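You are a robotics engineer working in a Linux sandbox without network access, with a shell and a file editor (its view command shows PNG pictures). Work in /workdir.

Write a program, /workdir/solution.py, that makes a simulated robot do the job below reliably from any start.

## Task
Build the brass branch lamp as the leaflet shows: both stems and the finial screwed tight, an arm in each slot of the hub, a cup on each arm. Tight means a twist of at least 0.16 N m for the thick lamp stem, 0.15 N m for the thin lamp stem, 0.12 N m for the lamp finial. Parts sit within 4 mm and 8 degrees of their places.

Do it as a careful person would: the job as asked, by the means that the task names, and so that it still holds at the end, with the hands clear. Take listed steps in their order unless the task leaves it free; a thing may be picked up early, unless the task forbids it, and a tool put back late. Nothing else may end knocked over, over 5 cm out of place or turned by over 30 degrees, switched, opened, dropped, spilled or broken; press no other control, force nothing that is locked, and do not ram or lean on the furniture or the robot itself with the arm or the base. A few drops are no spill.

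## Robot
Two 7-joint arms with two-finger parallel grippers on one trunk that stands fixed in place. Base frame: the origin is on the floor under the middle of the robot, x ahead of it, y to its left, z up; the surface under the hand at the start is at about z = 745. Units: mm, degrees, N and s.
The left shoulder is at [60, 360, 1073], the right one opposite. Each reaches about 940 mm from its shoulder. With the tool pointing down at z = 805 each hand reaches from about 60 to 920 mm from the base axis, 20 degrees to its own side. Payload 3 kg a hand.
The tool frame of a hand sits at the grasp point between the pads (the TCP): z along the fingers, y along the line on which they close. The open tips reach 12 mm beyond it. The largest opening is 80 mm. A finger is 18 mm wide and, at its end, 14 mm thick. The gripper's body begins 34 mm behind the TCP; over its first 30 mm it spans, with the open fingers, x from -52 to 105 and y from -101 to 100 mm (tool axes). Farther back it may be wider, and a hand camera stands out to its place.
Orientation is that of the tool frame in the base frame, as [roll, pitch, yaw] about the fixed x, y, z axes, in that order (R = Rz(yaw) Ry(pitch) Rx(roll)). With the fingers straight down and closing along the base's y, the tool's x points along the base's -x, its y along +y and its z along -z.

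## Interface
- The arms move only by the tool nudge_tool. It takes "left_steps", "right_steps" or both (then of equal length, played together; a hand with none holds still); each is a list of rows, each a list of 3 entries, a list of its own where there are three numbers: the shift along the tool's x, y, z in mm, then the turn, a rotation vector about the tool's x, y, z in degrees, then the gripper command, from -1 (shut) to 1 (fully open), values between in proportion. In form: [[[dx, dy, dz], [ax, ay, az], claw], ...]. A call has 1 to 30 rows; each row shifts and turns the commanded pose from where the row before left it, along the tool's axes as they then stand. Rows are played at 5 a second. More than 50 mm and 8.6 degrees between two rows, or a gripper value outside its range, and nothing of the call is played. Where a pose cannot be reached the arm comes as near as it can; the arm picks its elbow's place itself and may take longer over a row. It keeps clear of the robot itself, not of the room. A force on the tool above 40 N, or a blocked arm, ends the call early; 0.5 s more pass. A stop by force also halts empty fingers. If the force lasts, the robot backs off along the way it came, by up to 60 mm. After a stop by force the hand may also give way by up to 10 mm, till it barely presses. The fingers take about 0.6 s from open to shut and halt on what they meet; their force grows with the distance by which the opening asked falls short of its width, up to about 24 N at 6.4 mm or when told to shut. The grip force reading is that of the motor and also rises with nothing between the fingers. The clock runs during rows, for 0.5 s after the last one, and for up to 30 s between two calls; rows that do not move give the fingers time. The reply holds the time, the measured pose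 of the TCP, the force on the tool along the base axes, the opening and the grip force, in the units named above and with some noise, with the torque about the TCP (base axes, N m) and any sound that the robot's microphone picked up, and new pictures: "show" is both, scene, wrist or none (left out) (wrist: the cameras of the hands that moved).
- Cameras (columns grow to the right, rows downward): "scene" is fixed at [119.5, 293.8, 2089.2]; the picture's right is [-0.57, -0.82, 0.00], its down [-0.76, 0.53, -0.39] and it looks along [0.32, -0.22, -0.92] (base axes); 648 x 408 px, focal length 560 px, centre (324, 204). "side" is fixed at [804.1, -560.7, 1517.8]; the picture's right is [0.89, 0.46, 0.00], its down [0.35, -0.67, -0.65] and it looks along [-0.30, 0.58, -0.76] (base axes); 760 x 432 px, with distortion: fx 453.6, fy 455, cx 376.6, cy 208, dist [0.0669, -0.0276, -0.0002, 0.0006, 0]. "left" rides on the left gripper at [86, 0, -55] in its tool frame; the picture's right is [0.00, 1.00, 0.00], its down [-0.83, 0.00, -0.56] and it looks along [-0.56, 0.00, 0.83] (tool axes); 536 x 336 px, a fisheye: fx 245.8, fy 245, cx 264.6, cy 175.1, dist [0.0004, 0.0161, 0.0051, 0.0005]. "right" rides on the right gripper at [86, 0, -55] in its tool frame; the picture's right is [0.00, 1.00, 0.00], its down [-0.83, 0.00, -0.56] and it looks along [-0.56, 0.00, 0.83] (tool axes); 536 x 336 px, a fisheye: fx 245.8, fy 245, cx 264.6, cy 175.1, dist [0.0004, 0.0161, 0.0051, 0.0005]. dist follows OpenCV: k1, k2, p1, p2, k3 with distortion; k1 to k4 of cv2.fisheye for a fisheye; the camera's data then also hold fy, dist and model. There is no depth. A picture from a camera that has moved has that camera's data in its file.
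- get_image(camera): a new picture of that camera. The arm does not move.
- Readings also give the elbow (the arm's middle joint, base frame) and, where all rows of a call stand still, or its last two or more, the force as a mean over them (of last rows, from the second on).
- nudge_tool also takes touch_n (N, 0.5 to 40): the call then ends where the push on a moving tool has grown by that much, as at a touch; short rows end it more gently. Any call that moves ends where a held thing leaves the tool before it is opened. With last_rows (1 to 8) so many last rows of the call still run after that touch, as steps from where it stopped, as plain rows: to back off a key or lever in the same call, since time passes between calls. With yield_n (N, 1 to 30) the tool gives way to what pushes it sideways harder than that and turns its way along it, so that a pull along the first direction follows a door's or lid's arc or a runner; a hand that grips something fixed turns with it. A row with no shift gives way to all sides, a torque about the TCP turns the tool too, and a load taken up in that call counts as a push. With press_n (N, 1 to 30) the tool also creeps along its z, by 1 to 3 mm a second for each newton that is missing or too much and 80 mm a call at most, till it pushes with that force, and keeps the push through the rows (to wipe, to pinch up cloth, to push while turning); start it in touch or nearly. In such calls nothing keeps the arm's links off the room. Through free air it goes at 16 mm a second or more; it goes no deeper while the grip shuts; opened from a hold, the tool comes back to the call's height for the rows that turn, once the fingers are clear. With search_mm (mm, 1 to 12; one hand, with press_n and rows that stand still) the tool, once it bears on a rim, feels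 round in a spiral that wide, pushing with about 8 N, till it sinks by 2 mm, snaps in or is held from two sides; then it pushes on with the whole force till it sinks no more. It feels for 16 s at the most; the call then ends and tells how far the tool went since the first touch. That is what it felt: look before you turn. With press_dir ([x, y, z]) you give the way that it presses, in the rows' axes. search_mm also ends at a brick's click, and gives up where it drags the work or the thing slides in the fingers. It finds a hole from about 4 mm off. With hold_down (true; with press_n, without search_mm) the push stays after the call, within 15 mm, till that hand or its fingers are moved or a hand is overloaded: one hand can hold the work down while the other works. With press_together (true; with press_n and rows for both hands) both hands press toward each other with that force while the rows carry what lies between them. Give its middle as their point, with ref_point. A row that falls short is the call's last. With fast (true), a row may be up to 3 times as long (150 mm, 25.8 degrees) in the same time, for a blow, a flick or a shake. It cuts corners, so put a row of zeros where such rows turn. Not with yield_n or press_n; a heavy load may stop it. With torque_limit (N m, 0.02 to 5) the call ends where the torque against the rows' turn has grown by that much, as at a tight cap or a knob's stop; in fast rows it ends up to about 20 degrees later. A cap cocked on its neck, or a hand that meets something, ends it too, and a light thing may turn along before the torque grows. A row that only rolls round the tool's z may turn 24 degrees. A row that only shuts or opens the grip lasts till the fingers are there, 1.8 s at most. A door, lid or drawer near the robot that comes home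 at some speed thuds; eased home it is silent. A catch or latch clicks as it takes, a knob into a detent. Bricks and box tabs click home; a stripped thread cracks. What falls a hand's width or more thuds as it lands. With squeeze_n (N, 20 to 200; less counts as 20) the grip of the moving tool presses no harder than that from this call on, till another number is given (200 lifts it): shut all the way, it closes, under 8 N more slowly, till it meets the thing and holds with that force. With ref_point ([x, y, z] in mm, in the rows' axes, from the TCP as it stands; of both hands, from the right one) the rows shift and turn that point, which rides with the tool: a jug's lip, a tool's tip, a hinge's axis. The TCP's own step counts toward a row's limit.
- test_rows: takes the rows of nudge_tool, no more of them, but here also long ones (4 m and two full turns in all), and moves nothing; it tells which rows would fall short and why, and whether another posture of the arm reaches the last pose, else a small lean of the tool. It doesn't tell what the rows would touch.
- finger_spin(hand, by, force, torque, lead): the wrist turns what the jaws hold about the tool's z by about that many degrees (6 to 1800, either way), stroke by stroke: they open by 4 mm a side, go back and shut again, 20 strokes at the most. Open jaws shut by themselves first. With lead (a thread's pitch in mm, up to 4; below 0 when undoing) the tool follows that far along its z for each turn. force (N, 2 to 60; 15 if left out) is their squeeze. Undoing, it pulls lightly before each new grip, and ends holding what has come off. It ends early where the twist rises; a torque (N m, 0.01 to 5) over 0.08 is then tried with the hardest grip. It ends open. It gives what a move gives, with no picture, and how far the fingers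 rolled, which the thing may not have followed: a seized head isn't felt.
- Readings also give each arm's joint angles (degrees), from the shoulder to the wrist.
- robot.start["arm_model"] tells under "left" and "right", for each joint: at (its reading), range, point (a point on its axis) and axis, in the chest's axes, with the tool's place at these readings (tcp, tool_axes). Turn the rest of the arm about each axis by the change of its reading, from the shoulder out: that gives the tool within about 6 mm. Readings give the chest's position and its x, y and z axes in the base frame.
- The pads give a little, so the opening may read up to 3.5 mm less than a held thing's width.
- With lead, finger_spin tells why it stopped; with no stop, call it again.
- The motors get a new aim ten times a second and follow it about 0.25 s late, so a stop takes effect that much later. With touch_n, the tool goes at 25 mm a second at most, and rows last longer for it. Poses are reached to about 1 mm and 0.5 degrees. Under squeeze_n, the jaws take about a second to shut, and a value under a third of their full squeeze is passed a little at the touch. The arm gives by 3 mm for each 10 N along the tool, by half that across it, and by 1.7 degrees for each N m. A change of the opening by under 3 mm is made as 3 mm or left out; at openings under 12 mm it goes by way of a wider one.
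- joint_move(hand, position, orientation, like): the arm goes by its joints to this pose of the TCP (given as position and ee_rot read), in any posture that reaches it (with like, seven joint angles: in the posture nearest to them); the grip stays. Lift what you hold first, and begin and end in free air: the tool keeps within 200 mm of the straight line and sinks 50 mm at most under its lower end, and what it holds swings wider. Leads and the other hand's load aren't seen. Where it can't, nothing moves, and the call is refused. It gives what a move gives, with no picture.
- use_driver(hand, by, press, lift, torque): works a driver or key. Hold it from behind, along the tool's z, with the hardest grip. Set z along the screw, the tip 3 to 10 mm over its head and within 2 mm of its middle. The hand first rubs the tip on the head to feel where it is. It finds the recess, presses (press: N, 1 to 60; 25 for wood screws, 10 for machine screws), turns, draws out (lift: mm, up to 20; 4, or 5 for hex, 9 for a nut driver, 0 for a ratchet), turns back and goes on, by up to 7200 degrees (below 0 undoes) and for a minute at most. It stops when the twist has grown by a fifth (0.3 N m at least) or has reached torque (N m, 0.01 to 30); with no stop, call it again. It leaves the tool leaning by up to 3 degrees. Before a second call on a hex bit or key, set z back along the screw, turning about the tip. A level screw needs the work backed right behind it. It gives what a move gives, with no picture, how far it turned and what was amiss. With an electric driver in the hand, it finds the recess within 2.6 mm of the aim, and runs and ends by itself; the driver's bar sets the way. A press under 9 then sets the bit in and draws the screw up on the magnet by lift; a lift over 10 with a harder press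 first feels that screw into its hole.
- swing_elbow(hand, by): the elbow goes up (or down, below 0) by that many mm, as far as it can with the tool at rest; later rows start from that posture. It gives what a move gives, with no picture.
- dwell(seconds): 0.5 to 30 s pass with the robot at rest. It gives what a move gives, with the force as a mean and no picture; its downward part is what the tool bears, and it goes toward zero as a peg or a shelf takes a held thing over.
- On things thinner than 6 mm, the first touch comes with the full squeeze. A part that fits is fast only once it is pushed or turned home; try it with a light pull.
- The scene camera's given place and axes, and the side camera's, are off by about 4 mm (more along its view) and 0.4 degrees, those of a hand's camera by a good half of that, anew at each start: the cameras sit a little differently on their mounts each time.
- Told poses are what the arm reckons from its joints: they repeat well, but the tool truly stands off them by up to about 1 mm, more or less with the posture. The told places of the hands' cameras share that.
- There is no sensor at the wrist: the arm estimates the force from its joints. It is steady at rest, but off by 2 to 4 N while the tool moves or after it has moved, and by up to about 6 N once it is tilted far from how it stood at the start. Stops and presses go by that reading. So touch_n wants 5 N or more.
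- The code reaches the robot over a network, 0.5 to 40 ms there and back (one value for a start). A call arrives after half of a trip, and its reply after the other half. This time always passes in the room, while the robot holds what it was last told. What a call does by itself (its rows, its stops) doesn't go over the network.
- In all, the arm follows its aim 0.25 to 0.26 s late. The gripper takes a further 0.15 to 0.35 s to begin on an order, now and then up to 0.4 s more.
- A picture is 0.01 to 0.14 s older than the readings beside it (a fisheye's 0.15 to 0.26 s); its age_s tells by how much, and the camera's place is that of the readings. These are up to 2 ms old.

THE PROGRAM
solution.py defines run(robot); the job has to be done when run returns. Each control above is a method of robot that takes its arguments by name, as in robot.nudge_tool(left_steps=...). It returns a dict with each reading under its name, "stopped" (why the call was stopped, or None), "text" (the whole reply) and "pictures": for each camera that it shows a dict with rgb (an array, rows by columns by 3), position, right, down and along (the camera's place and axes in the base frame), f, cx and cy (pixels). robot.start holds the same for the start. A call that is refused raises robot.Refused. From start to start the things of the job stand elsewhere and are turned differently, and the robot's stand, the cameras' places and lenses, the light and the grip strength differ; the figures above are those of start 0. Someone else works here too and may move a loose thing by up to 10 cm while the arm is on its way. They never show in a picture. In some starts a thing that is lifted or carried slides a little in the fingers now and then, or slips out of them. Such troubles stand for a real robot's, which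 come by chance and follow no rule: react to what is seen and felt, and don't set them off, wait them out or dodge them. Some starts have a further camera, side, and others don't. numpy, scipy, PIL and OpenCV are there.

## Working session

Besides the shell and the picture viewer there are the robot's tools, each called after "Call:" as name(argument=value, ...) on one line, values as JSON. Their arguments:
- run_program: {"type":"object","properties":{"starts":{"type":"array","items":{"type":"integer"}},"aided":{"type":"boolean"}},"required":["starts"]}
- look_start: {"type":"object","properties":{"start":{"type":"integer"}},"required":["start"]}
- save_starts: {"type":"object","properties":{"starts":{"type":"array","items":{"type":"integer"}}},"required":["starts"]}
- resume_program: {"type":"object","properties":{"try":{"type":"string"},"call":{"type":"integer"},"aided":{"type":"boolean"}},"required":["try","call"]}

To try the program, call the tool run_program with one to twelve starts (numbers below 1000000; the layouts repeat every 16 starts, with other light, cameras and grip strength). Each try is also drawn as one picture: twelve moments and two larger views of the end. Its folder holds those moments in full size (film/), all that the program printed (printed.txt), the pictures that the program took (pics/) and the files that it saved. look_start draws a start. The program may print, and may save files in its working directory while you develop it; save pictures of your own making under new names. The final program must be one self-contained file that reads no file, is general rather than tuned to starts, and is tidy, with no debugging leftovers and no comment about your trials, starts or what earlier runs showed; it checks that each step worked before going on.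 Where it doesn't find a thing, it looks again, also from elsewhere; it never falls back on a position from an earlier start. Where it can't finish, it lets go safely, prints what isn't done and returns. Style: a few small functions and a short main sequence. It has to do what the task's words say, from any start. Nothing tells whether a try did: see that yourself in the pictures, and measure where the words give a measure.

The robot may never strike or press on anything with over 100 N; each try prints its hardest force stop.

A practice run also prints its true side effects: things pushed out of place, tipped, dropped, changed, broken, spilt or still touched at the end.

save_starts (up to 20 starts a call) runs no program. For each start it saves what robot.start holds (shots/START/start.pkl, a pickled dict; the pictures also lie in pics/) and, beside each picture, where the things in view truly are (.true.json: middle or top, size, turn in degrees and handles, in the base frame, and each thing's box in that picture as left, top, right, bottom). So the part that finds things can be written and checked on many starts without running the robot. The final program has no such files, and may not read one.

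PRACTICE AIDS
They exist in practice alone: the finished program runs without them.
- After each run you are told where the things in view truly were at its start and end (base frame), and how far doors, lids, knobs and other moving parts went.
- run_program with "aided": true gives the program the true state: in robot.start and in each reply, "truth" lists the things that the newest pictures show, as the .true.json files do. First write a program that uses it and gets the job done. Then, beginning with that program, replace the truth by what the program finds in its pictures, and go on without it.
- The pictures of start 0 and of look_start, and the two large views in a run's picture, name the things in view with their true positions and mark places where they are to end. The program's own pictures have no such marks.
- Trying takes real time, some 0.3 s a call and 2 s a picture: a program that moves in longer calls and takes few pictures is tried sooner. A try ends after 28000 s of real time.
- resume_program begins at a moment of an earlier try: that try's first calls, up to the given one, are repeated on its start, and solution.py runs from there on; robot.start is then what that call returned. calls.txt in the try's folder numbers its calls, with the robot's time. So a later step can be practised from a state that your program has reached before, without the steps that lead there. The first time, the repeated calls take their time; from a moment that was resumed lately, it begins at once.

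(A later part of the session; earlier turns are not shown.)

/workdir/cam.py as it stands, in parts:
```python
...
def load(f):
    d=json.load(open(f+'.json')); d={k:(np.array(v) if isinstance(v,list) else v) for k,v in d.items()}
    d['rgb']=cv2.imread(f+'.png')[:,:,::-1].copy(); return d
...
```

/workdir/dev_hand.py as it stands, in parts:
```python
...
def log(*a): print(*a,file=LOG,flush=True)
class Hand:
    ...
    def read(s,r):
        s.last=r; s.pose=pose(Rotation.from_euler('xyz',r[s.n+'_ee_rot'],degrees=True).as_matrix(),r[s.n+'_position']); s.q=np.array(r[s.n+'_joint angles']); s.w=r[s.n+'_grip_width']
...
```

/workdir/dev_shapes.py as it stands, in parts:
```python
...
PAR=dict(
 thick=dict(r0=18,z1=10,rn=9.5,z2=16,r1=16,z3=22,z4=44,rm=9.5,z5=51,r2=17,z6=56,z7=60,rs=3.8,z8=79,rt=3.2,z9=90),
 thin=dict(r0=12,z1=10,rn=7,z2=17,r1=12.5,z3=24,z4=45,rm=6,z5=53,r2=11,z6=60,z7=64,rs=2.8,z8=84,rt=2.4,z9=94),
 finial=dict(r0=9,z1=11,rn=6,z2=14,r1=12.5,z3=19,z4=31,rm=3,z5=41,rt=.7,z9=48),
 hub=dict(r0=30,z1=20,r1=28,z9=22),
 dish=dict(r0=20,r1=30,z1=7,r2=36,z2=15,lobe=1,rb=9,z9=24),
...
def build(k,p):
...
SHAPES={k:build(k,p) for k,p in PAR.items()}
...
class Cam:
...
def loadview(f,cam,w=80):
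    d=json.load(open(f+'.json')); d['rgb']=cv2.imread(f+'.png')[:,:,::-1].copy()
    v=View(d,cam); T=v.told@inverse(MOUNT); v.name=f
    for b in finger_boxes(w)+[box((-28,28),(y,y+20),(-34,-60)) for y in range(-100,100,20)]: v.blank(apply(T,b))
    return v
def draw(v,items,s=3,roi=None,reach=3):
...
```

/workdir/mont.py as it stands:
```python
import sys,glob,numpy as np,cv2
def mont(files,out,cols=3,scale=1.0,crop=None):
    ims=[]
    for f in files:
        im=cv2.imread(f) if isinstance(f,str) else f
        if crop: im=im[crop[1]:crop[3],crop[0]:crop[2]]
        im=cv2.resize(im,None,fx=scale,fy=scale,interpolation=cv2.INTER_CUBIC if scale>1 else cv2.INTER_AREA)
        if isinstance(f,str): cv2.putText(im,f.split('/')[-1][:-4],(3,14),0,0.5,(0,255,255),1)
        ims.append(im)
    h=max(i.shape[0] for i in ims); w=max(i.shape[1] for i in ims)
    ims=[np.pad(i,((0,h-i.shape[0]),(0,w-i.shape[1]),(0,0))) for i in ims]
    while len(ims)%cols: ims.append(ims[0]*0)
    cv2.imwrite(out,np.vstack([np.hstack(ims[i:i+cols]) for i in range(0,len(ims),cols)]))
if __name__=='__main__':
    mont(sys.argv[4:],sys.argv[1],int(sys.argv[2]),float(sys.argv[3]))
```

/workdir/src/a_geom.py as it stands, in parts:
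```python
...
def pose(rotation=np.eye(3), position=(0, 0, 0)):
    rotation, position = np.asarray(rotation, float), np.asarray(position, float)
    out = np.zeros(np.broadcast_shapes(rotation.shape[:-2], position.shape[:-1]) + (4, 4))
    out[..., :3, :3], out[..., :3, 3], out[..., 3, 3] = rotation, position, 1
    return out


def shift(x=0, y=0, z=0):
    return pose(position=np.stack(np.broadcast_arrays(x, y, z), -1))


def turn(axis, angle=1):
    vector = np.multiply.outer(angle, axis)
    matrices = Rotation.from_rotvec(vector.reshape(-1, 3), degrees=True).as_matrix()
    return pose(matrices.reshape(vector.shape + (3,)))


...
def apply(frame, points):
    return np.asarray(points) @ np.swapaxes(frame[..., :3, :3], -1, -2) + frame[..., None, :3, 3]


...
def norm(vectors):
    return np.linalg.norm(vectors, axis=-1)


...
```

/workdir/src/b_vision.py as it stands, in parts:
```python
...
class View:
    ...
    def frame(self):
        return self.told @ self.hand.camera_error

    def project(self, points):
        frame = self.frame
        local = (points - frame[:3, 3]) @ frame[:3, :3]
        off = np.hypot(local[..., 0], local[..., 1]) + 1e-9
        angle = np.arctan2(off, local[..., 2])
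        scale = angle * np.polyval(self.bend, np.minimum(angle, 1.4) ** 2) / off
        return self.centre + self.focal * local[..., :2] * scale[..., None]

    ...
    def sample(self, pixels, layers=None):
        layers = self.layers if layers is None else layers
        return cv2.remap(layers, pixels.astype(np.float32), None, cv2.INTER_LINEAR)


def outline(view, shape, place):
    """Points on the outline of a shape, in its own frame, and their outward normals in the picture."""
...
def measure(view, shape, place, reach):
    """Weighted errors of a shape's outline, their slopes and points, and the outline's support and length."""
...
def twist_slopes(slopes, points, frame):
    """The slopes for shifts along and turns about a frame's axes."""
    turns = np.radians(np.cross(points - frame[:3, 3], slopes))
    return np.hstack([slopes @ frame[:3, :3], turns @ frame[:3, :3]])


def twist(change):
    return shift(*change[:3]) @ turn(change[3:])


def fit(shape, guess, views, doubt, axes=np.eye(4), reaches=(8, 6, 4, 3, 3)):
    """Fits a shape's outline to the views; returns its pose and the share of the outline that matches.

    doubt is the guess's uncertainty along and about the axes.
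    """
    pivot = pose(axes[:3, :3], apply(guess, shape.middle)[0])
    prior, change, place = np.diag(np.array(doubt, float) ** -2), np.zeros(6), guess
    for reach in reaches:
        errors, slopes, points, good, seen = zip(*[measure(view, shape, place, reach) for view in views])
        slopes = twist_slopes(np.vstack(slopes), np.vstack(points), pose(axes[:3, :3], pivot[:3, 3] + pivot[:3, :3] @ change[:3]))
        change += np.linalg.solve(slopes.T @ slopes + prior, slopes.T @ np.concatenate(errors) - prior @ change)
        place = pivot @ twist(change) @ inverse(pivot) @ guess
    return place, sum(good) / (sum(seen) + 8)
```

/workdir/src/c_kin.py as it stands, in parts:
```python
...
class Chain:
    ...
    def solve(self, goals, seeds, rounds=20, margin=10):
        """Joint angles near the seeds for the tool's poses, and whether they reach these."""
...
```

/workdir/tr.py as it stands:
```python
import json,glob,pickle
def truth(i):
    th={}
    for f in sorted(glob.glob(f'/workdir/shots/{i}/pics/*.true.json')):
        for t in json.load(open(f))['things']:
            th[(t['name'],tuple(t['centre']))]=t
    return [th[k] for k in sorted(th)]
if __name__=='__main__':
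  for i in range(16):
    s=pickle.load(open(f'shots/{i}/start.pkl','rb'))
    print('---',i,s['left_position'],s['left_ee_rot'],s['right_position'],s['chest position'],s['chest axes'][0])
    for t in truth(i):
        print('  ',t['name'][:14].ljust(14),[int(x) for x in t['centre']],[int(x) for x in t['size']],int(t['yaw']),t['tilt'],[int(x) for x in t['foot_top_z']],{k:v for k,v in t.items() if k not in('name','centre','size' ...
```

View /workdir/v/a.png

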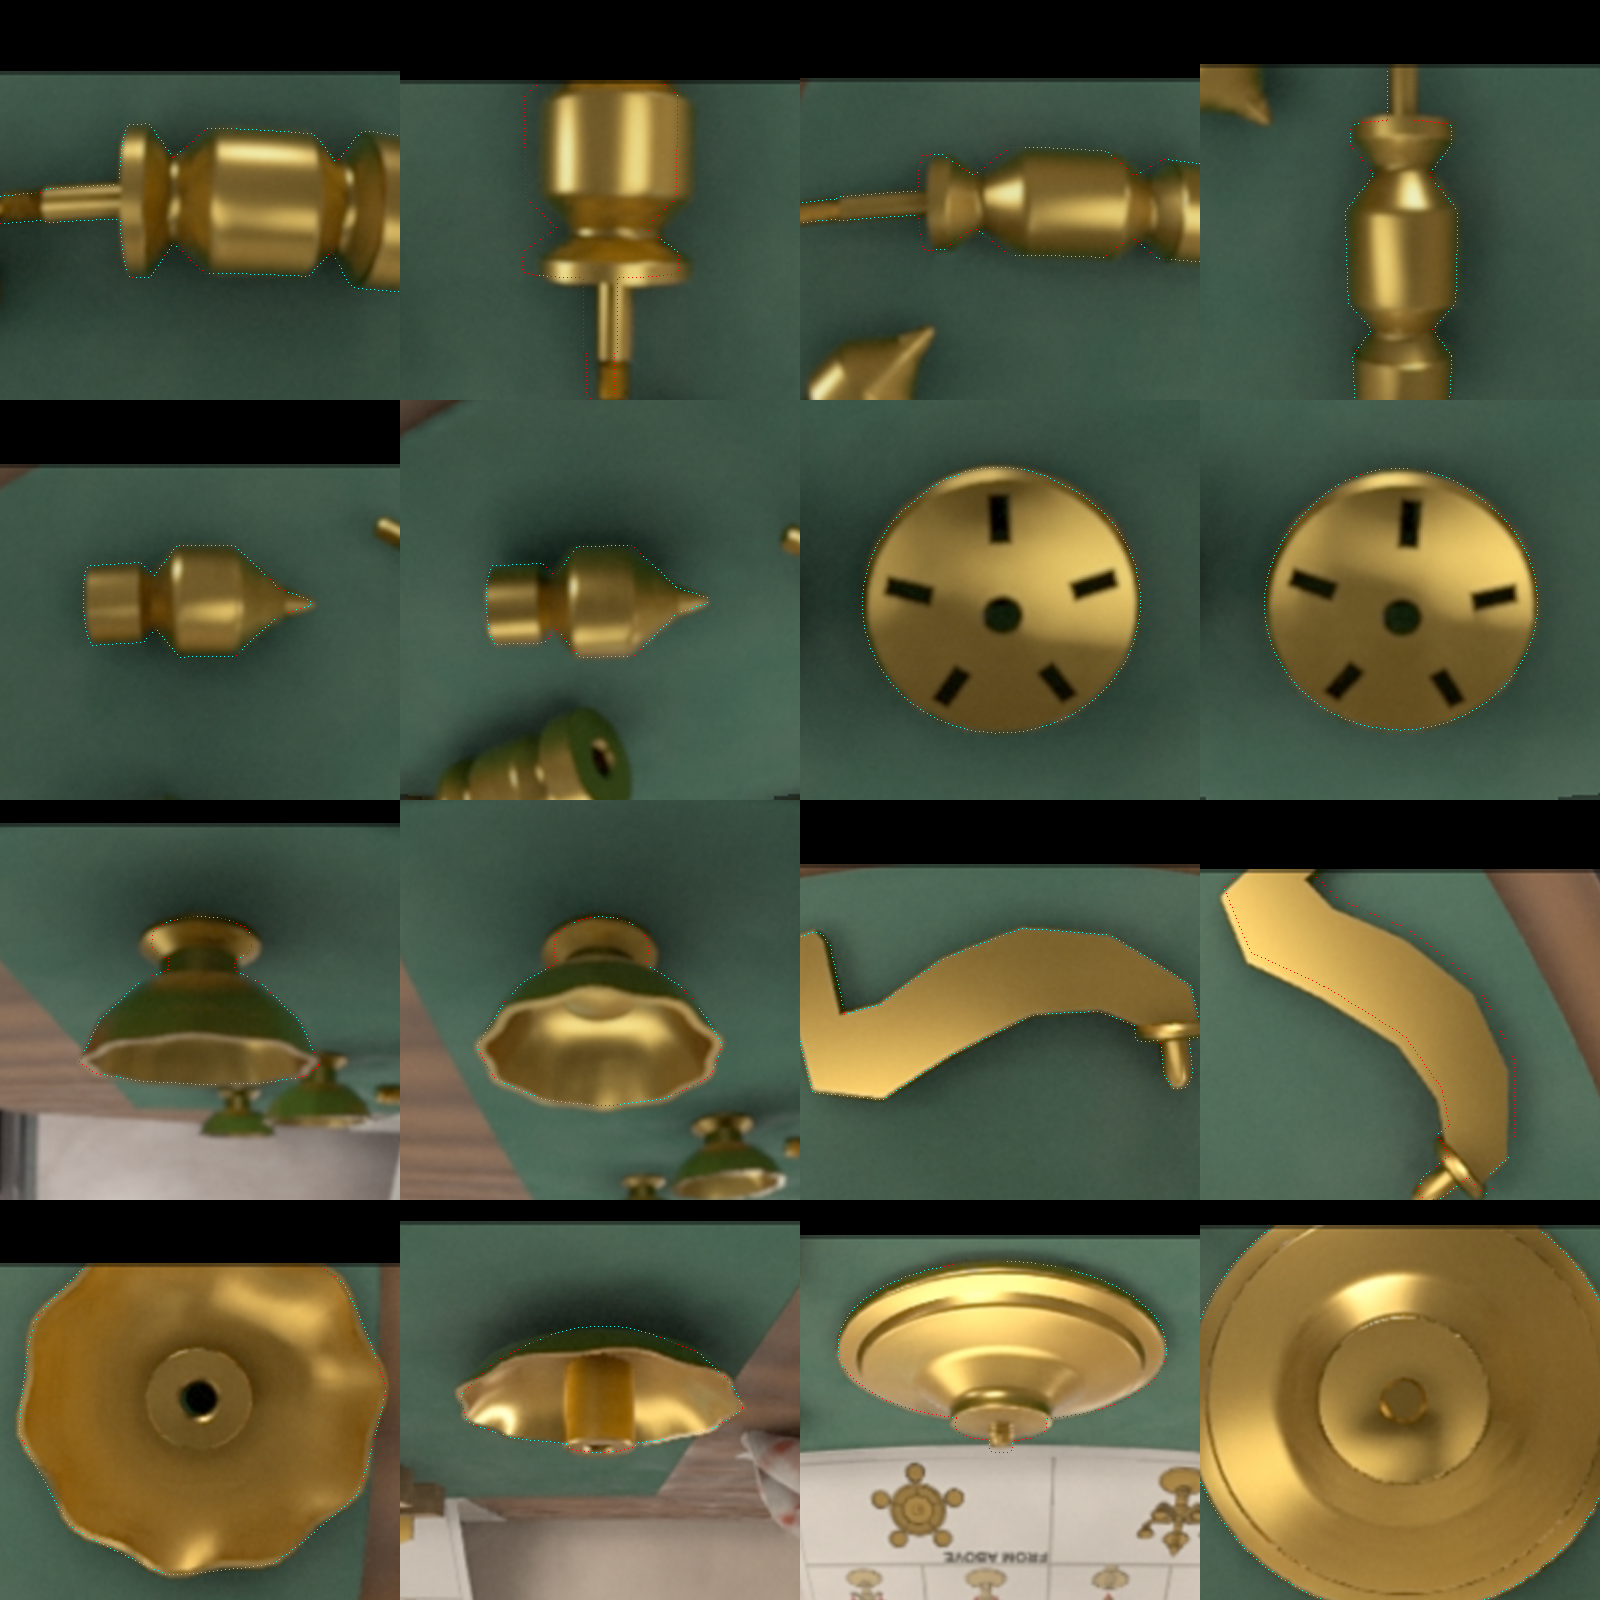

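```bash
cd /workdir && cat > src/b_search.py <<'EOF'


# ---------------------------------------------------------------- finding the parts

class Brass:
    """How surely each small cell over the board is brass, from what several views show along it."""

    CELL = np.array([2.0, 2.0, 4.0])

    def __init__(self, views, board):
        self.origin = np.r_[board - [280, 520], TABLE - 4]
        size = (280, 520, 29)
        axes = [self.origin[i] + 2 * (np.arange(0, size[i], 4) + 1.5) for i in (0, 1)]
        coarse = np.stack(np.meshgrid(self.origin[2] + 4 * np.arange(size[2]), *axes, indexing="ij"), -1)
        total, count = np.zeros((2, size[2], size[0], size[1]), np.float32)
        for view in views:
            brass = cv2.dilate(view.layers[..., 3], np.ones((2, 2))) * view.open
            layers = np.dstack([brass, view.open]).astype(np.float32)
            for level, pixels in enumerate(view.project(coarse[..., [1, 2, 0]]).astype(np.float32)):
                seen = view.sample(cv2.resize(pixels, None, fx=4, fy=4), layers)
                total[level] += seen[..., 0]
                count[level] += seen[..., 1]
        self.cells = np.ascontiguousarray(np.moveaxis((total / np.maximum(count, 2)) ** 2, 0, 2))
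        self.free = np.zeros(size[:2], np.uint8)
        self.free[45:230, 45:-45] = 1

    def index(self, offsets):
        return np.rint(offsets / self.CELL).astype(int) @ (np.array(self.cells.strides) // 4)

    def claim(self, points):
        for x, y in np.rint((points[:, :2] - self.origin[:2]) / 2).astype(int):
            self.free[max(x - 1, 0):x + 2, max(y - 1, 0):y + 2] = 0

    def match(self, rest):
        """Scores and poses of a part that rests in this way, one for each place where it might."""
        level = int(round((rest.height - self.origin[2]) / 4))
        cells = np.argwhere((self.cells[:, :, level] > 0.4) & (self.free > 0))
        spots = np.c_[cells * 2 + self.origin[:2], np.full(len(cells), rest.height)]
        flat, anchors = self.cells.ravel(), self.index(spots - self.origin)[:, None, None]
        inner = flat[anchors + self.index(rest.inner[:, :12])].mean(2)
        spot, yaw = np.nonzero(inner > 0.5)
        scores = (flat[anchors[spot, 0] + self.index(rest.inner)[yaw]].mean(1)
                  - flat[anchors[spot, 0] + self.index(rest.outer)[yaw]].mean(1))
        keep = scores > 0.3
        return scores[keep], pose(position=spots[spot[keep]]) @ rest.poses[yaw[keep]]


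class Rest:
    """A way for a part to rest, with points on it and round it, at every yaw."""

    def __init__(self, shape, attitude, floor=BOARD):
        points = apply(attitude, shape.cloud)
        anchor = apply(attitude, shape.core)[0]
        self.height = floor + anchor[2] - points[:, 2].min()
        points -= anchor
        around = apply(turn(Z, np.arange(0, 360, 45)), 5 * X).repeat(len(points), 1) + points
        around = around.reshape(-1, 3)[cKDTree(points[:, :2]).query(around.reshape(-1, 3)[:, :2])[0] > 4.3]
        upright = abs(attitude[2, 2]) > 0.999 and shape.round
        yaws = turn(Z, np.arange(0, 1 if upright else 360, 8))
        self.inner, self.outer = (apply(yaws, np.random.default_rng(0).choice(p, 70)) for p in (points, around))
        self.poses = yaws @ shift(*-anchor) @ attitude


def search(brass, views, shape, wanted):
    """Finds up to so many parts of a shape; returns their poses."""
    matches = [brass.match(rest) for rest in shape.rests]
    found = []
    for _ in range(wanted + 3):
        top = max(matches, key=lambda match: match[0].max(initial=0))
        if len(found) == wanted or not top[0].any():
            break
        spot = apply(top[1][top[0].argmax()], shape.middle)[0, :2]
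        fits = []
        for scores, poses in matches:
            near = norm(apply(poses, shape.middle)[:, 0, :2] - spot) < 12
            if (scores * near).max(initial=0) > 0.75 * top[0].max():
                fits.append(fit(shape, poses[(scores * near).argmax()], views, [6, 6, 4, 6, 6, 15], reaches=(8, 6, 5, 4, 3, 3)))
                fits[-1] += ((scores * near).max(),)  #DEV
        place, support = max(fits, key=lambda result: result[1])[:2]
        search.log.append((shape, place, [(round(f[1],2), round(float(f[2]),2)) for f in fits]))  #DEV
        if support > 0.45:
            found.append(place)
            brass.claim(apply(place, shape.cloud))
        for scores, poses in matches:
            cores = np.rint((apply(poses, shape.core)[:, 0, :2] - brass.origin[:2]) / 2).astype(int)
            scores *= brass.free[tuple(cores.T)] & (norm(apply(poses, shape.middle)[:, 0, :2] - spot) > 8)
    return found
search.log = []  #DEV


def calibrate(views, parts, reaches=(10, 8, 6, 4, 3, 3)):
    """Finds how the cameras sit on their mounts, along with the poses of parts that stand on the board."""
    hands = list(dict.fromkeys(view.hand for view in views))
    doubt = [3, 3, 3, 0.4, 0.4, 0.4] * len(hands) + [9, 9, 0.2, 0.2, 0.2, 20] * len(parts)
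    prior = np.diag(np.array(doubt) ** -2.0)
    change = np.zeros((len(hands) + len(parts), 6))
    for reach in reaches:
        normal, pull = prior.copy(), -prior @ change.ravel()
        for number, (shape, place) in enumerate(parts, len(hands)):
            place = shift(*change[number, :3]) @ place @ turn(change[number, 3:])
            for view in views:
                errors, slopes, points, _, _ = measure(view, shape, place, reach)
                rows = np.zeros((len(errors),) + change.shape)
                rows[:, number] = twist_slopes(slopes, points, pose(position=place[:3, 3]))
                rows[:, hands.index(view.hand)] = -twist_slopes(slopes, points, view.frame)
                rows = rows.reshape(len(errors), change.size)
                normal += rows.T @ rows
                pull += rows.T @ errors
        change += np.linalg.solve(normal, pull).reshape(-1, 6)
        for hand, error in zip(hands, change):
            hand.camera_error = twist(error)
    return change  #DEV
EOF
cat >> dev_shapes.py <<'EOF'
from scipy.spatial import ConvexHull, cKDTree
TABLE,BOARD=745,753
def skin(pieces,step=2.5):
    out=[]
    hulls=[ConvexHull(p) for p in pieces]
    rng=np.random.default_rng(0)
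    for h in hulls:
        tri=h.points[h.simplices]; area=norm(np.cross(tri[:,1]-tri[:,0],tri[:,2]-tri[:,0]))/2
        n=int(area.sum()*6/step**2); k=rng.choice(len(tri),n,p=area/area.sum())
        out+=[h.points,(rng.dirichlet([1,1,1],n)[:,None]@tri[k])[:,0]]
    P=np.vstack(out)
    return P[np.sort(np.unique(np.floor(P/step),axis=0,return_index=True)[1])]
ATT=dict(thick=[(Y,0),(Y,90)],thin=[(Y,0),(Y,90)],finial=[(Y,0),(Y,92)],hub=[(Y,0),(Y,180),(Y,90)],dish=[(Y,0),(Y,162)],cup=[(Y,0),(Y,180),(Y,66)],foot=[(Y,0)],
 arm=[(Y,0),(Y,14),(X,90),(X,-90),(X,90,771),(X,-90,771)])
CORE=dict(thick=[0,0,30],thin=[0,0,33],finial=[0,0,24],hub=[0,0,11],dish=[0,0,10],cup=[0,0,20],foot=[0,0,5],arm=[-3,0,-3])
def finish():
  for k,s in SHAPES.items():
    s.cloud=skin(s.pieces); s.core=np.array(CORE[k],float); s.round=k!='arm'; s.name=k
    s.rests=[Rest(s,turn(a[0],a[1]),*a[2:]) for a in ATT[k]]
import glob
from tr import truth
BOARDS={}
def dataset(s):
    cams={'left':Cam(),'right':Cam()}
    vs={n:[loadview(f[:-4],cams[n]) for f in sorted(glob.glob(f'runs/010_start{s}/pics/0*_{n}.png'))[1:9]] for n in cams}
    b=[float(x) for x in open(f'runs/010_start{s}/printed.txt').readline().split()[-2:]]
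    return cams,vs,np.array(b)
COUNT=dict(foot=1,dish=1,hub=1,cup=5,thick=1,thin=1,arm=5,finial=1)
def tmatch(s,k,c):
    ts=[t for t in truth(s%16) if k in t['name'].replace('lamp ','').split() or (k=='cup' and 'cup' in t['name'])]
    if not ts: return None
    return min(ts,key=lambda t:norm(np.array(t['centre'])-c))
EOF
cat > t1.py <<'EOF'
exec(open('src/a_geom.py').read()+open('src/b_vision.py').read()+open('dev_shapes.py').read()+open('src/b_search.py').read())
import sys,pickle
t=time.time(); finish(); print('finish',time.time()-t,{k:len(s.cloud) for k,s in SHAPES.items()})
res={}
for s in map(int,sys.argv[1:]):
    cams,vs,b=dataset(s); allv=vs['left']+vs['right']; over=vs['left'][:4]+vs['right'][:4]
    t=time.time(); br=Brass(over,b); t1=time.time()
    parts=[(SHAPES[k],T) for k in ('foot','dish','hub','cup') for T in search(br,over,SHAPES[k],COUNT[k])]; t2=time.time()
    ch=calibrate(allv,parts); t3=time.time(); print(s,len(parts),ch[:2].ravel())
    search.log.clear(); br=Brass(over,b)
    parts=[(k,T) for k in COUNT for T in search(br,over,SHAPES[k],COUNT[k])]; print('  times %.1f %.1f %.1f %.1f'%(t1-t,t2-t1,t3-t2,time.time()-t3),len(parts))
    for sh,T,f in search.log:
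        c=apply(T,sh.middle)[0]; tt=tmatch(s,sh.name,c)
        if tt is None: continue
        d=c-tt['centre']; tilt=np.degrees(np.arccos(T[2,2]))
        if len(sys.argv)<3 or norm(d)>2.5 or max(f)[0]<.7 or abs(tilt-tt['tilt'])>5: print('   ',sh.name,c.round(),d,'tilt %.0f'%tilt,tt['tilt'],[(float(a),b) for a,b in f])
    res[s]=(ch[:2],parts)
pickle.dump(res,open('v/res.pkl','wb'))
EOF
python3 t1.py 4
```

```text
Traceback (most recent call last):
  File "/workdir/t1.py", line 3, in <module>
    t=time.time(); finish(); print('finish',time.time()-t,{k:len(s.cloud) for k,s in SHAPES.items()})
                   ~~~~~~^^
  File "<string>", line 276, in finish
  File "<string>", line 345, in __init__
ValueError: operands could not be broadcast together with shapes (8,14912,3) (1864,3) 
```

```bash
cd /workdir && python3 - <<'EOF'
import re
s=open('src/a_geom.py').read()
s=s.replace('''    return np.asarray(points) @ np.swapaxes(frame[..., :3, :3], -1, -2) + frame[..., None, :3, 3]
''','''    """One point, or rows of points, carried by a pose or by each of many poses."""
    moved = np.asarray(points) @ np.swapaxes(frame[..., :3, :3], -1, -2)
    return moved + (frame[..., :3, 3] if np.ndim(points) == 1 else frame[..., None, :3, 3])
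''')
open('src/a_geom.py','w').write(s)
s=open('src/b_vision.py').read()
s=s.replace('apply(guess, shape.middle)[0]','apply(guess, shape.middle)')
open('src/b_vision.py','w').write(s)
s=open('src/b_search.py').read()
s=s.replace('apply(attitude, shape.core)[0]','apply(attitude, shape.core)').replace('.repeat(len(points), 1) + points','[:, None] + points').replace('[0, :2]','[:2]').replace('[:, 0, :2]','[:, :2]')
open('src/b_search.py','w').write(s)
s=open('t1.py').read().replace('sh.middle)[0]','sh.middle)')
open('t1.py','w').write(s)
EOF
python3 t1.py 4
```

```text
finish 0.20401477813720703 {'thick': 1864, 'thin': 1130, 'finial': 570, 'hub': 1575, 'dish': 2311, 'cup': 852, 'foot': 6197, 'arm': 696}
4 8 [ 0.62 -0.38  1.24 -0.24 -0.01  0.32 -0.05  1.1  -0.21 -0.22  0.04  0.22]
  times 0.5 0.5 0.4 1.2 16
    dish [522. 389. 764.] [ 0.4  -0.28 -1.46] tilt 0 0 [(0.91, 0.9), (0.9, 0.9)]
    hub [597. -62. 764.] [-0.19 -1.09  0.2 ] tilt 2 0 [(0.93, 0.61), (0.92, 0.58)]
    cup [ 426. -168.  764.] [-0.37 -0.94 -2.11] tilt 8 0 [(0.71, 0.9), (0.59, 0.74)]
    cup [ 499. -269.  768.] [-1.73  2.12  1.74] tilt 8 0 [(0.9, 0.88), (0.59, 0.67), (0.65, 0.72)]
    cup [ 551. -231.  766.] [-1.62  0.65  0.22] tilt 6 0 [(0.73, 0.88), (0.61, 0.67), (0.62, 0.71)]
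    cup [ 660. -165.  765.] [-1.19 -0.82 -1.15] tilt 1 0 [(0.8, 0.81), (0.63, 0.67)]
    cup [ 542. -149.  766.] [ 0.13  0.4  -0.48] tilt 5 0 [(0.83, 0.76), (0.53, 0.58)]
    thick [ 613. -273.  770.] [-0.53 -0.86 -0.38] tilt 90 90 [(0.9, 0.62)]
    thin [ 531. -112.  799.] [-0.48 -0.98 -1.13] tilt 1 0 [(0.9, 0.52)]
    arm [418. 283. 758.] [0.54 0.26 0.15] tilt 91 90 [(0.94, 0.74)]
    arm [461. 246. 758.] [-0.58  0.34 -0.02] tilt 90 90 [(0.94, 0.68), (0.34, 0.52)]
    arm [486. 315. 778.] [ 0.39  0.16 -0.07] tilt 91 90 [(0.97, 0.68)]
    arm [486. 149. 758.] [ 0.08  0.41 -0.28] tilt 89 90 [(0.97, 0.63)]
    arm [635. 333. 774.] [0.75 0.14 0.28] tilt 2 2 [(0.87, 0.5), (0.34, 0.38)]
    finial [429. -48. 765.] [-0.44 -0.56 -0.39] tilt 91 92 [(0.82, 0.68)]
```

```bash
cd /workdir && python3 t1.py 1 2 4 6 7 8 9 11 12 13 14 15 2>&1 | grep -v "cup\|dish\|hub"
cat > ba.py <<'EOF'
exec(open('src/a_geom.py').read()+open('src/b_vision.py').read()+open('dev_shapes.py').read()+open('src/b_search.py').read())
import pickle,copy,sys
res=pickle.load(open('v/res.pkl','rb'))
items=[]; CAMS=[]
def upright(k,T):
    if k!='arm' and T[2,2]>.95: return shift(*apply(T,SHAPES[k].middle)[:2],753)@turn(Z,np.degrees(np.arctan2(T[1,0],T[0,0]))),[9,9,.05,.05,.05,20]
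    return T,[9,9,9,9,9,9]
for s,(ch,parts) in res.items():
    cams,vs,b=dataset(s)
    for c,e in zip(cams.values(),ch): c.camera_error=twist(e); c.e=e.copy(); c.s=s; CAMS.append(c)
    for k,T in parts:
        T,d=upright(k,T)
        near=[v for v in vs['left']+vs['right'] if norm(v.told[:3,3]-T[:3,3])<340]
        items.append([k,T,d,near,s])
P='runs/003_start0/pics/'
cams={'left':Cam(),'right':Cam()}
for c,e in zip(cams.values(),([2,0,0,0,0,0],[-2,0,0,0,0,0])): c.e=np.array(e,float); c.camera_error=twist(c.e); c.s=0; CAMS.append(c)
V=lambda *n:[loadview(P+x,cams[x[4:]]) for x in n]
def lying(k,c,a): return shift(*c)@turn(Z,a)@turn(Y,90)@shift(*-SHAPES[k].middle)
for k,T,vs in [('thick',lying('thick',[624,-163,770],-79),V('006_right','009_right','042_right')),
('thin',lying('thin',[571,-40,765],-154),V('013_right','016_right')),
('finial',lying('finial',[559,-95,765],66),V('020_right','023_right')),
('hub',shift(741,-61,753),V('027_right','030_right','034_right','077_left')),
('cup',shift(551,-275,753)@turn(Z,-159+90),V('042_right','046_right','039_right')),
('cup',shift(737,-127,753)@turn(Z,16+90),V('027_right','030_right','034_right')),
('arm',shift(541,164,758)@turn(Z,100)@turn(X,90),V('051_left','054_left','058_left','062_left')),
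('arm',shift(661,277,776)@turn(Z,-90)@turn(Y,2),V('065_left','095_left')),
('arm',shift(716,277,776)@turn(Z,-90)@turn(Y,2),V('065_left','095_left')),
('dish',shift(597,439,753)@turn(Z,-173+90),V('069_left','072_left')),
('foot',shift(691,79,753),V('077_left','082_left','085_left','034_right'))]:
    T,d=upright(k,T); items.append([k,T,d,vs,0])
FIX={('arm','u0'),('arm','vb'),('thick','z9'),('thin','z9'),('finial','z9')}
names=[(k,n) for k in PAR for n in PAR[k]]; P0=copy.deepcopy(PAR)
nC,nI,nS=len(CAMS),len(items),len(names); N=6*nC+6*nI+nS+nC
bias=np.zeros(nC); D=np.zeros((nI,6))
for it,reach in enumerate((10,8,6,4,4,3,3,3,3,3)):
    SHAPES={k:build(k,p) for k,p in PAR.items()} if it else SHAPES
    dV={}
    for k in PAR:
        dV[k]=np.array([(build(k,{**PAR[k],n:PAR[k][n]+.01}).corners-SHAPES[k].corners)/.01 for n in PAR[k]])
    H=np.zeros((N,N)); g=np.zeros(N); stats={k:[] for k in PAR}
    def prior(i,sig,val): H[i,i]+=1/sig**2; g[i]-=val/sig**2
    for ci,c in enumerate(CAMS):
        for j in range(6): prior(6*ci+j,[3,3,3,.4,.4,.4][j],c.e[j])
        prior(N-nC+ci,.3,bias[ci])
    for si,(k,n) in enumerate(names): prior(6*nC+6*nI+si,.02 if (k,n) in FIX and k=='arm' else .3,PAR[k][n]-P0[k][n])
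    for ii,(k,T,d,vs,s) in enumerate(items):
        for j in range(6): prior(6*nC+6*ii+j,d[j]/3,D[ii,j])
        s0=6*nC+6*nI+names.index((k,list(PAR[k])[0]))
        for v in vs:
            e,sl,pts,good,seen=measure(v,SHAPES[k],T,reach)
            if len(e)<10 or (it>2 and good<.4*seen): continue
            a,b,sh=outline.last; w=measure.last[3]; ci=CAMS.index(v.hand); e=e-w*bias[ci]
            Js=np.einsum('pnc,nc->np',sh*dV[k][:,a]+(1-sh)*dV[k][:,b],sl@T[:3,:3])*(it>2)
            J=np.hstack([-twist_slopes(sl,pts,v.frame),twist_slopes(sl,pts,pose(position=T[:3,3])),Js,w[:,None]*(it>2)])
            idx=np.r_[6*ci:6*ci+6,6*nC+6*ii:6*nC+6*ii+6,s0:s0+len(PAR[k]),N-nC+ci]
            H[np.ix_(idx,idx)]+=J.T@J; g[idx]+=J.T@e; stats[k]+=list(np.abs(measure.last[2]-bias[ci])[w>0])
    x=np.linalg.solve(H,g)
    for ci,c in enumerate(CAMS): c.e+=x[6*ci:6*ci+6]; c.camera_error=twist(c.e)
    for ii,item in enumerate(items):
        dx=x[6*nC+6*ii:][:6]; D[ii]+=dx; T=item[1]; item[1]=pose(turn(dx[3:])[:3,:3]@T[:3,:3],T[:3,3]+dx[:3])
    for si,(k,n) in enumerate(names): PAR[k][n]+=x[6*nC+6*nI+si]
    bias+=x[N-nC:]
    print(it,{k:round(float(np.median(v)),2) for k,v in stats.items()})
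for k in PAR: print(k,{n:round(float(v),2) for n,v in PAR[k].items()})
print('bias',bias)
for c in CAMS: print(c.s,c.e)
pickle.dump((PAR,[(c.s,c.e) for c in CAMS],[(k,T,s) for k,T,d,vs,s in items]),open('v/ba.pkl','wb'))
from mont import mont
ims=[]
for k,T,d,vs,s in items:
    if s==0:
      for v in vs[:2 if k in('cup','dish','foot') else 1]: ims.append(draw(v,[(SHAPES[k],T)],s=2,roi=(apply(T,SHAPES[k].middle),200)))
mont(ims,'v/a.png',4)
EOF
time python3 ba.py
```

```text
1 8 [ 0.03 -1.23  0.15 -0.24 -0.16 -0.12  4.06  2.78  3.21  0.16 -0.18  0.06]
  times 0.5 0.5 0.3 1.2 16
    foot [692.  80. 777.] [1.1  1.   3.64] tilt 0 0 [(0.93, 0.85)]
    thick [ 613. -179.  773.] [0.83 0.39 3.42] tilt 90 90 [(0.9, 0.68)]
    thin [ 677. -119.  768.] [2.3  0.93 2.65] tilt 90 90 [(0.85, 0.67)]
    arm [549. 218. 760.] [0.78 1.37 1.95] tilt 89 90 [(0.92, 0.71)]
    arm [791. 282. 760.] [0.67 0.76 2.29] tilt 89 90 [(0.86, 0.53)]
    finial [605. -78. 768.] [1.61 0.85 2.64] tilt 93 92 [(0.84, 0.67)]
2 8 [-0.93  0.15  1.57  0.16  0.07  0.04 -2.02  0.16 -2.52 -0.2   0.15  0.47]
  times 0.4 0.5 0.4 1.3 16
    thick [ 532. -212.  767.] [-0.83 -0.04 -3.09] tilt 90 89 [(0.88, 0.59)]
4 8 [ 0.62 -0.38  1.24 -0.24 -0.01  0.32 -0.05  1.1  -0.21 -0.22  0.04  0.22]
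  times 0.4 0.5 0.4 1.2 16
6 8 [-0.28 -0.82 -0.19 -0.11  0.08 -0.39 -0.47 -0.45 -0.55  0.03 -0.05  0.17]
  times 0.5 0.5 0.4 1.3 16
    arm [715. 229. 782.] [-6.29  2.13  6.16] tilt 104 2 [(0.34, 0.49), (0.5, 0.44)]
    arm [480.  82. 758.] [ 5.98 29.07 -0.27] tilt 88 90 [(0.39, 0.39)]
    arm [669. 223. 768.] [ 3.24 -4.36 -8.1 ] tilt 14 2 [(0.35, 0.35), (0.18, 0.38)]
7 8 [ 1.08  2.21  0.62 -0.31 -0.02 -0.11 -1.94  0.88  0.01 -0.18  0.14 -0.05]
  times 0.4 0.4 0.3 1.3 15
    arm [618. -87. 765.] [  90.19 -263.97    6.83] tilt 92 90 [(0.34, 0.44), (0.42, 0.46), (0.33, 0.35)]
    arm [613. -93. 764.] [  85.11 -270.47    5.75] tilt 84 90 [(0.34, 0.44), (0.3, 0.44), (0.33, 0.35)]
    arm [509. 199. 759.] [ -4.67 -25.87   4.  ] tilt 91 85 [(0.3, 0.41)]
    arm [612. -75. 763.] [  84.06 -251.71    4.66] tilt 80 90 [(0.38, 0.39), (0.27, 0.34)]
8 8 [ 0.7  -2.48 -0.43 -0.28  0.22 -0.04  0.11 -1.85 -2.01 -0.11  0.29  0.14]
  times 0.4 0.5 0.3 1.3 15
    thick [ 658. -329.  772.] [ 136.55 -227.58  -25.88] tilt 85 0 [(0.19, 0.48)]
    thick [ 655. -312.  770.] [ 134.41 -210.55  -27.68] tilt 94 0 [(0.14, 0.47)]
    thick [ 659. -323.  770.] [ 137.96 -222.14  -27.81] tilt 91 0 [(0.26, 0.43)]
    thick [ 625. -320.  802.] [ 104.3  -219.38    3.91] tilt 6 0 [(0.28, 0.32), (0.16, 0.43)]
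    thin [ 671. -348.  763.] [-1.85 -2.35 -2.48] tilt 89 90 [(0.83, 0.55)]
    arm [465. 148. 754.] [-0.37 -0.76 -2.49] tilt 83 83 [(0.9, 0.52), (0.39, 0.51)]
    arm [716. 228. 779.] [-5.22  0.74  2.78] tilt 99 2 [(0.31, 0.49), (0.43, 0.45)]
    arm [738. 363. 755.] [-1.12 -1.34 -2.85] tilt 89 90 [(0.9, 0.45)]
    arm [ 647. -343.  766.] [ 129.67 -349.92    7.98] tilt 82 90 [(0.56, 0.43), (0.53, 0.4), (0.41, 0.39)]
9 8 [ 2.7   0.44  0.45  0.14 -0.09  0.06 -0.21 -2.6  -2.39 -0.5   0.03  0.11]
  times 0.4 0.5 0.4 1.2 15
    thick [ 743. -293.  771.] [ 171.69 -142.47  -26.72] tilt 91 0 [(0.26, 0.47)]
    thick [ 718. -292.  802.] [ 147.32 -141.23    3.77] tilt 8 0 [(0.32, 0.43), (0.26, 0.39)]
    thick [ 755. -296.  769.] [ 183.84 -144.61  -29.44] tilt 88 0 [(0.21, 0.41)]
    thick [ 633. -388.  771.] [  61.73 -237.18  -27.15] tilt 95 0 [(0.18, 0.4)]
    thin [ 604. -392.  761.] [ 0.9  -1.12 -3.56] tilt 90 90 [(0.83, 0.64)]
    arm [768. 179. 781.] [-3.22  2.02  5.2 ] tilt 102 2 [(0.37, 0.41), (0.52, 0.47)]
    finial [ 717. -296.  772.] [-40.25   4.38   7.09] tilt 82 92 [(0.47, 0.46)]
11 8 [ 0.05  2.89  2.25 -0.06  0.02  0.1  -3.54  0.98 -1.49 -0.16  0.27  0.44]
  times 0.3 0.5 0.3 1.2 16
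    foot [692.  28. 777.] [ 0.85 -0.54  3.58] tilt 1 0 [(0.93, 0.85)]
    thick [ 572. -101.  800.] [ 0.73 -0.37  2.38] tilt 0 0 [(0.96, 0.72)]
    arm [541. 214. 770.] [1.01 0.1  2.65] tilt 14 14 [(0.57, 0.45), (0.91, 0.57)]
    arm [716. 227. 778.] [ 0.48 -0.44  2.49] tilt 1 2 [(0.8, 0.48), (0.2, 0.41), (0.36, 0.39)]
    arm [771. 227. 779.] [ 0.36 -0.48  2.72] tilt 1 2 [(0.81, 0.37), (0.37, 0.47), (0.53, 0.46)]
    finial [613. -93. 767.] [ 0.68 -0.8   2.29] tilt 92 92 [(0.92, 0.74)]
12 8 [ 1.2  -3.59 -4.41 -0.61 -0.14 -0.49 -0.55 -1.34  0.25  0.09 -0.23  0.03]
  times 0.4 0.5 0.3 1.2 16
    thick [475.   1. 768.] [-0.13  1.01 -2.38] tilt 90 90 [(0.9, 0.61)]
    thin [675. -64. 762.] [ 0.54  0.31 -2.7 ] tilt 91 90 [(0.86, 0.53)]
    arm [459. 144. 755.] [-0.38  1.74 -2.56] tilt 89 90 [(0.93, 0.58)]
    arm [423. 320. 754.] [-1.44 -0.17 -2.95] tilt 97 94 [(0.88, 0.51), (0.3, 0.39)]
    arm [561. 328. 771.] [ 0.47  0.92 -4.62] tilt 3 2 [(0.7, 0.49), (0.47, 0.41)]
    arm [617. 328. 772.] [ 0.62  0.88 -4.06] tilt 1 2 [(0.68, 0.43), (0.39, 0.39), (0.31, 0.36)]
    arm [691. 359. 763.] [ 1.08  0.98 -4.26] tilt 12 14 [(0.68, 0.39), (0.24, 0.32)]
13 8 [ 0.35 -2.19 -1.35 -0.14 -0.16 -0.09  0.74  0.55  1.17  0.25 -0.08  0.28]
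  times 0.4 0.5 0.4 1.2 16
    finial [ 633. -214.  767.] [-0.83 -0.66  2.27] tilt 92 92 [(0.91, 0.7)]
14 8 [ 1.41 -1.27 -0.2  -0.33  0.05 -0.02 -2.02  1.37 -0.24 -0.16 -0.01  0.28]
  times 0.4 0.5 0.4 1.2 16
    foot [591.  78. 778.] [ 0.39 -0.63  4.77] tilt 1 0 [(0.91, 0.83)]
    thick [516. -38. 773.] [ 0.21 -0.07  3.02] tilt 91 90 [(0.92, 0.63)]
    thin [ 592. -111.  769.] [-1.02 -1.47  3.85] tilt 90 90 [(0.86, 0.58)]
    arm [518. 277. 761.] [ 0.18 -1.9   3.04] tilt 92 90 [(0.89, 0.7), (0.44, 0.53)]
    arm [421. 213. 770.] [ 0.74 -0.21  2.55] tilt 14 14 [(0.83, 0.6), (0.86, 0.64)]
    arm [417. 131. 760.] [-0.18 -1.41  3.16] tilt 105 105 [(0.82, 0.63), (0.35, 0.5)]
    arm [616. 277. 779.] [-0.3  -0.38  3.11] tilt 1 2 [(0.77, 0.49), (0.21, 0.43), (0.31, 0.38)]
    arm [671. 276. 779.] [-0.33 -0.53  3.12] tilt 2 2 [(0.78, 0.36), (0.39, 0.47), (0.5, 0.46)]
    finial [ 663. -270.  769.] [-0.81 -0.19  4.32] tilt 92 92 [(0.91, 0.63)]
15 8 [ 3.28  0.74 -1.31  0.04 -0.24 -0.32 -2.89  0.19 -0.4  -0.08 -0.02 -0.14]
  times 0.4 0.5 0.4 1.1 16
    foot [642.  30. 776.] [0.55 0.7  3.49] tilt 1 0 [(0.94, 0.84)]
    thick [ 519. -178.  773.] [1.21 0.32 2.73] tilt 90 90 [(0.94, 0.65)]
    thin [ 629. -244.  767.] [1.16 0.56 2.31] tilt 89 90 [(0.91, 0.67)]
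    arm [480. 162. 760.] [1.   1.41 1.94] tilt 89 90 [(0.94, 0.75), (0.42, 0.57)]
    finial [ 473. -275.  768.] [1.48 0.62 3.11] tilt 91 92 [(0.89, 0.73)]
0 {'thick': 0.58, 'thin': 0.75, 'finial': 0.66, 'hub': 0.7, 'dish': 0.68, 'cup': 1.53, 'foot': 0.59, 'arm': 0.55}
1 {'thick': 0.44, 'thin': 0.59, 'finial': 0.56, 'hub': 0.49, 'dish': 0.56, 'cup': 1.17, 'foot': 0.47, 'arm': 0.43}
2 {'thick': 0.42, 'thin': 0.54, 'finial': 0.54, 'hub': 0.47, 'dish': 0.54, 'cup': 1.08, 'foot': 0.46, 'arm': 0.4}
3 {'thick': 0.4, 'thin': 0.49, 'finial': 0.49, 'hub': 0.44, 'dish': 0.49, 'cup': 0.91, 'foot': 0.42, 'arm': 0.37}
4 {'thick': 0.31, 'thin': 0.33, 'finial': 0.32, 'hub': 0.32, 'dish': 0.45, 'cup': 0.69, 'foot': 0.29, 'arm': 0.3}
5 {'thick': 0.28, 'thin': 0.28, 'finial': 0.27, 'hub': 0.29, 'dish': 0.4, 'cup': 0.58, 'foot': 0.25, 'arm': 0.27}
6 {'thick': 0.28, 'thin': 0.27, 'finial': 0.26, 'hub': 0.29, 'dish': 0.39, 'cup': 0.54, 'foot': 0.25, 'arm': 0.28}
7 {'thick': 0.28, 'thin': 0.27, 'finial': 0.26, 'hub': 0.29, 'dish': 0.39, 'cup': 0.52, 'foot': 0.25, 'arm': 0.27}
8 {'thick': 0.28, 'thin': 0.27, 'finial': 0.26, 'hub': 0.29, 'dish': 0.39, 'cup': 0.51, 'foot': 0.25, 'arm': 0.27}
9 {'thick': 0.28, 'thin': 0.27, 'finial': 0.26, 'hub': 0.28, 'dish': 0.38, 'cup': 0.5, 'foot': 0.25, 'arm': 0.27}
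thick {'r0': 17.85, 'z1': 10.59, 'rn': 9.59, 'z2': 15.7, 'r1': 16.09, 'z3': 22.99, 'z4': 42.91, 'rm': 9.11, 'z5': 51.06, 'r2': 16.89, 'z6': 56.24, 'z7': 60.3, 'rs': 3.92, 'z8': 79.11, 'rt': 3.77, 'z9': 89.53}
thin {'r0': 11.84, 'z1': 10.46, 'rn': 7.17, 'z2': 16.48, 'r1': 12.23, 'z3': 23.66, 'z4': 43.53, 'rm': 6.14, 'z5': 52.12, 'r2': 11.03, 'z6': 59.3, 'z7': 62.67, 'rs': 2.97, 'z8': 84.01, 'rt': 2.95, 'z9': 94.3}
finial {'r0': 8.8, 'z1': 10.62, 'rn': 6.22, 'z2': 13.34, 'r1': 12.26, 'z3': 18.43, 'z4': 29.97, 'rm': 3.87, 'z5': 41.17, 'rt': 1.2, 'z9': 47.78}
hub {'r0': 29.67, 'z1': 19.94, 'r1': 28.08, 'z9': 21.54}
dish {'r0': 20.07, 'r1': 29.66, 'z1': 7.55, 'r2': 35.82, 'z2': 13.77, 'lobe': 1.46, 'rb': 8.98, 'z9': 23.77}
cup {'r0': 11.98, 'z0': 1.64, 'rn': 6.5, 'z1': 4.0, 'z2': 8.09, 'r1': 13.14, 'z3': 12.12, 'r2': 18.47, 'z4': 18.92, 'r3': 21.25, 'z9': 26.63, 'lobe': 0.83}
foot {'r0': 66.11, 'z1': 5.06, 'r1': 61.0, 'z2': 8.0, 'r2': 40.0, 'z3': 14.0, 'rn': 15.0, 'z4': 26.0, 'rb': 18.0, 'z5': 28.0, 'z6': 32.0, 'rs': 4.5, 'z9': 41.0, 'ra': 65.49}
arm {'t': 4.26, 'u0': -43.02, 'u1': -32.83, 'vb': -22.51, 'vc': -19.33, 'c': 1.59, 'v0': 10.39, 'u2': -28.23, 'v2': 15.5, 'u3': -13.34, 'v3': 10.01, 'u4': 4.75, 'v4': 4.56, 'u5': 17.7, 'v5': 5.46, 'u6': 24.67, 'v6': 9.47, 'u7': 37.27, 'u8': 35.99, 'v8': 2.22, 'u9': 21.81, 'v9': -8.9, 'ua': 5.47, 'va': -12.77, 'ub': -10.78, 'vbb': -9.51, 'uc': -23.94, 'vs': -3.91, 'up': 31.97, 'rd': 7.72, 'vd': 12.0, 'rp': 2.98, 'vp': 20.17, 'vt': 22.45, 'rq': 1.44}
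bias [-0.08 -0.15 -0.08 -0.15  0.   -0.12 -0.11 -0.13 -0.09 -0.17 -0.08 -0.15 -0.07 -0.14 -0.08 -0.15 -0.07 -0.16 -0.1  -0.18 -0.12 -0.19 -0.14 -0.15 -0.07 -0.25]
1 [-0.52 -0.34  1.41  0.1  -0.17  0.09]
1 [ 3.61  0.25  5.76 -0.08  0.    0.01]
2 [-1.25 -0.53  0.8   0.02  0.1   0.03]
2 [-1.96  1.37 -3.91 -0.16  0.23  0.34]
4 [ 0.51 -0.54  0.76 -0.31 -0.02  0.36]
4 [-0.03  2.17 -0.01 -0.03  0.1   0.19]
6 [-0.55  1.43 -1.62  0.13  0.01 -0.19]
6 [-0.03  0.16 -0.82  0.04 -0.11  0.08]
7 [ 0.46  3.12 -0.05 -0.18  0.03  0.05]
7 [-2.26  1.36  1.1  -0.01  0.25 -0.14]
8 [-0.41 -0.08 -3.42 -0.16  0.4   0.18]
8 [ 0.03 -0.23 -3.19  0.03  0.33  0.14]
9 [ 2.21 -0.38  0.95  0.02 -0.11  0.04]
9 [ 0.47 -0.5  -3.45 -0.18 -0.11 -0.1 ]
11 [-0.84  2.15  3.92  0.    0.24  0.14]
11 [-2.7   0.54  0.12 -0.06  0.19  0.3 ]
12 [-0.67  0.94 -8.21 -0.18  0.18 -0.19]
12 [-0.1  -0.43 -1.14  0.02 -0.32  0.01]
13 [-0.94 -0.54 -2.71  0.07  0.01  0.13]
13 [ 0.16 -0.89  2.4   0.02  0.12  0.31]
14 [ 0.88 -0.57  1.92  0.04  0.22  0.1 ]
14 [-1.71  0.7   3.19 -0.02 -0.04  0.25]
15 [ 1.8   1.09 -0.56  0.14  0.01 -0.05]
15 [-3.11 -0.99  1.8  -0.08 -0.   -0.2 ]
0 [ 2.02 -1.12  0.62 -0.33 -0.08  0.45]
0 [-4.47 -1.57  2.05 -0.97  1.51 -0.34]
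real	0m15.270s
user	0m14.123s
sys	0m1.315s
```

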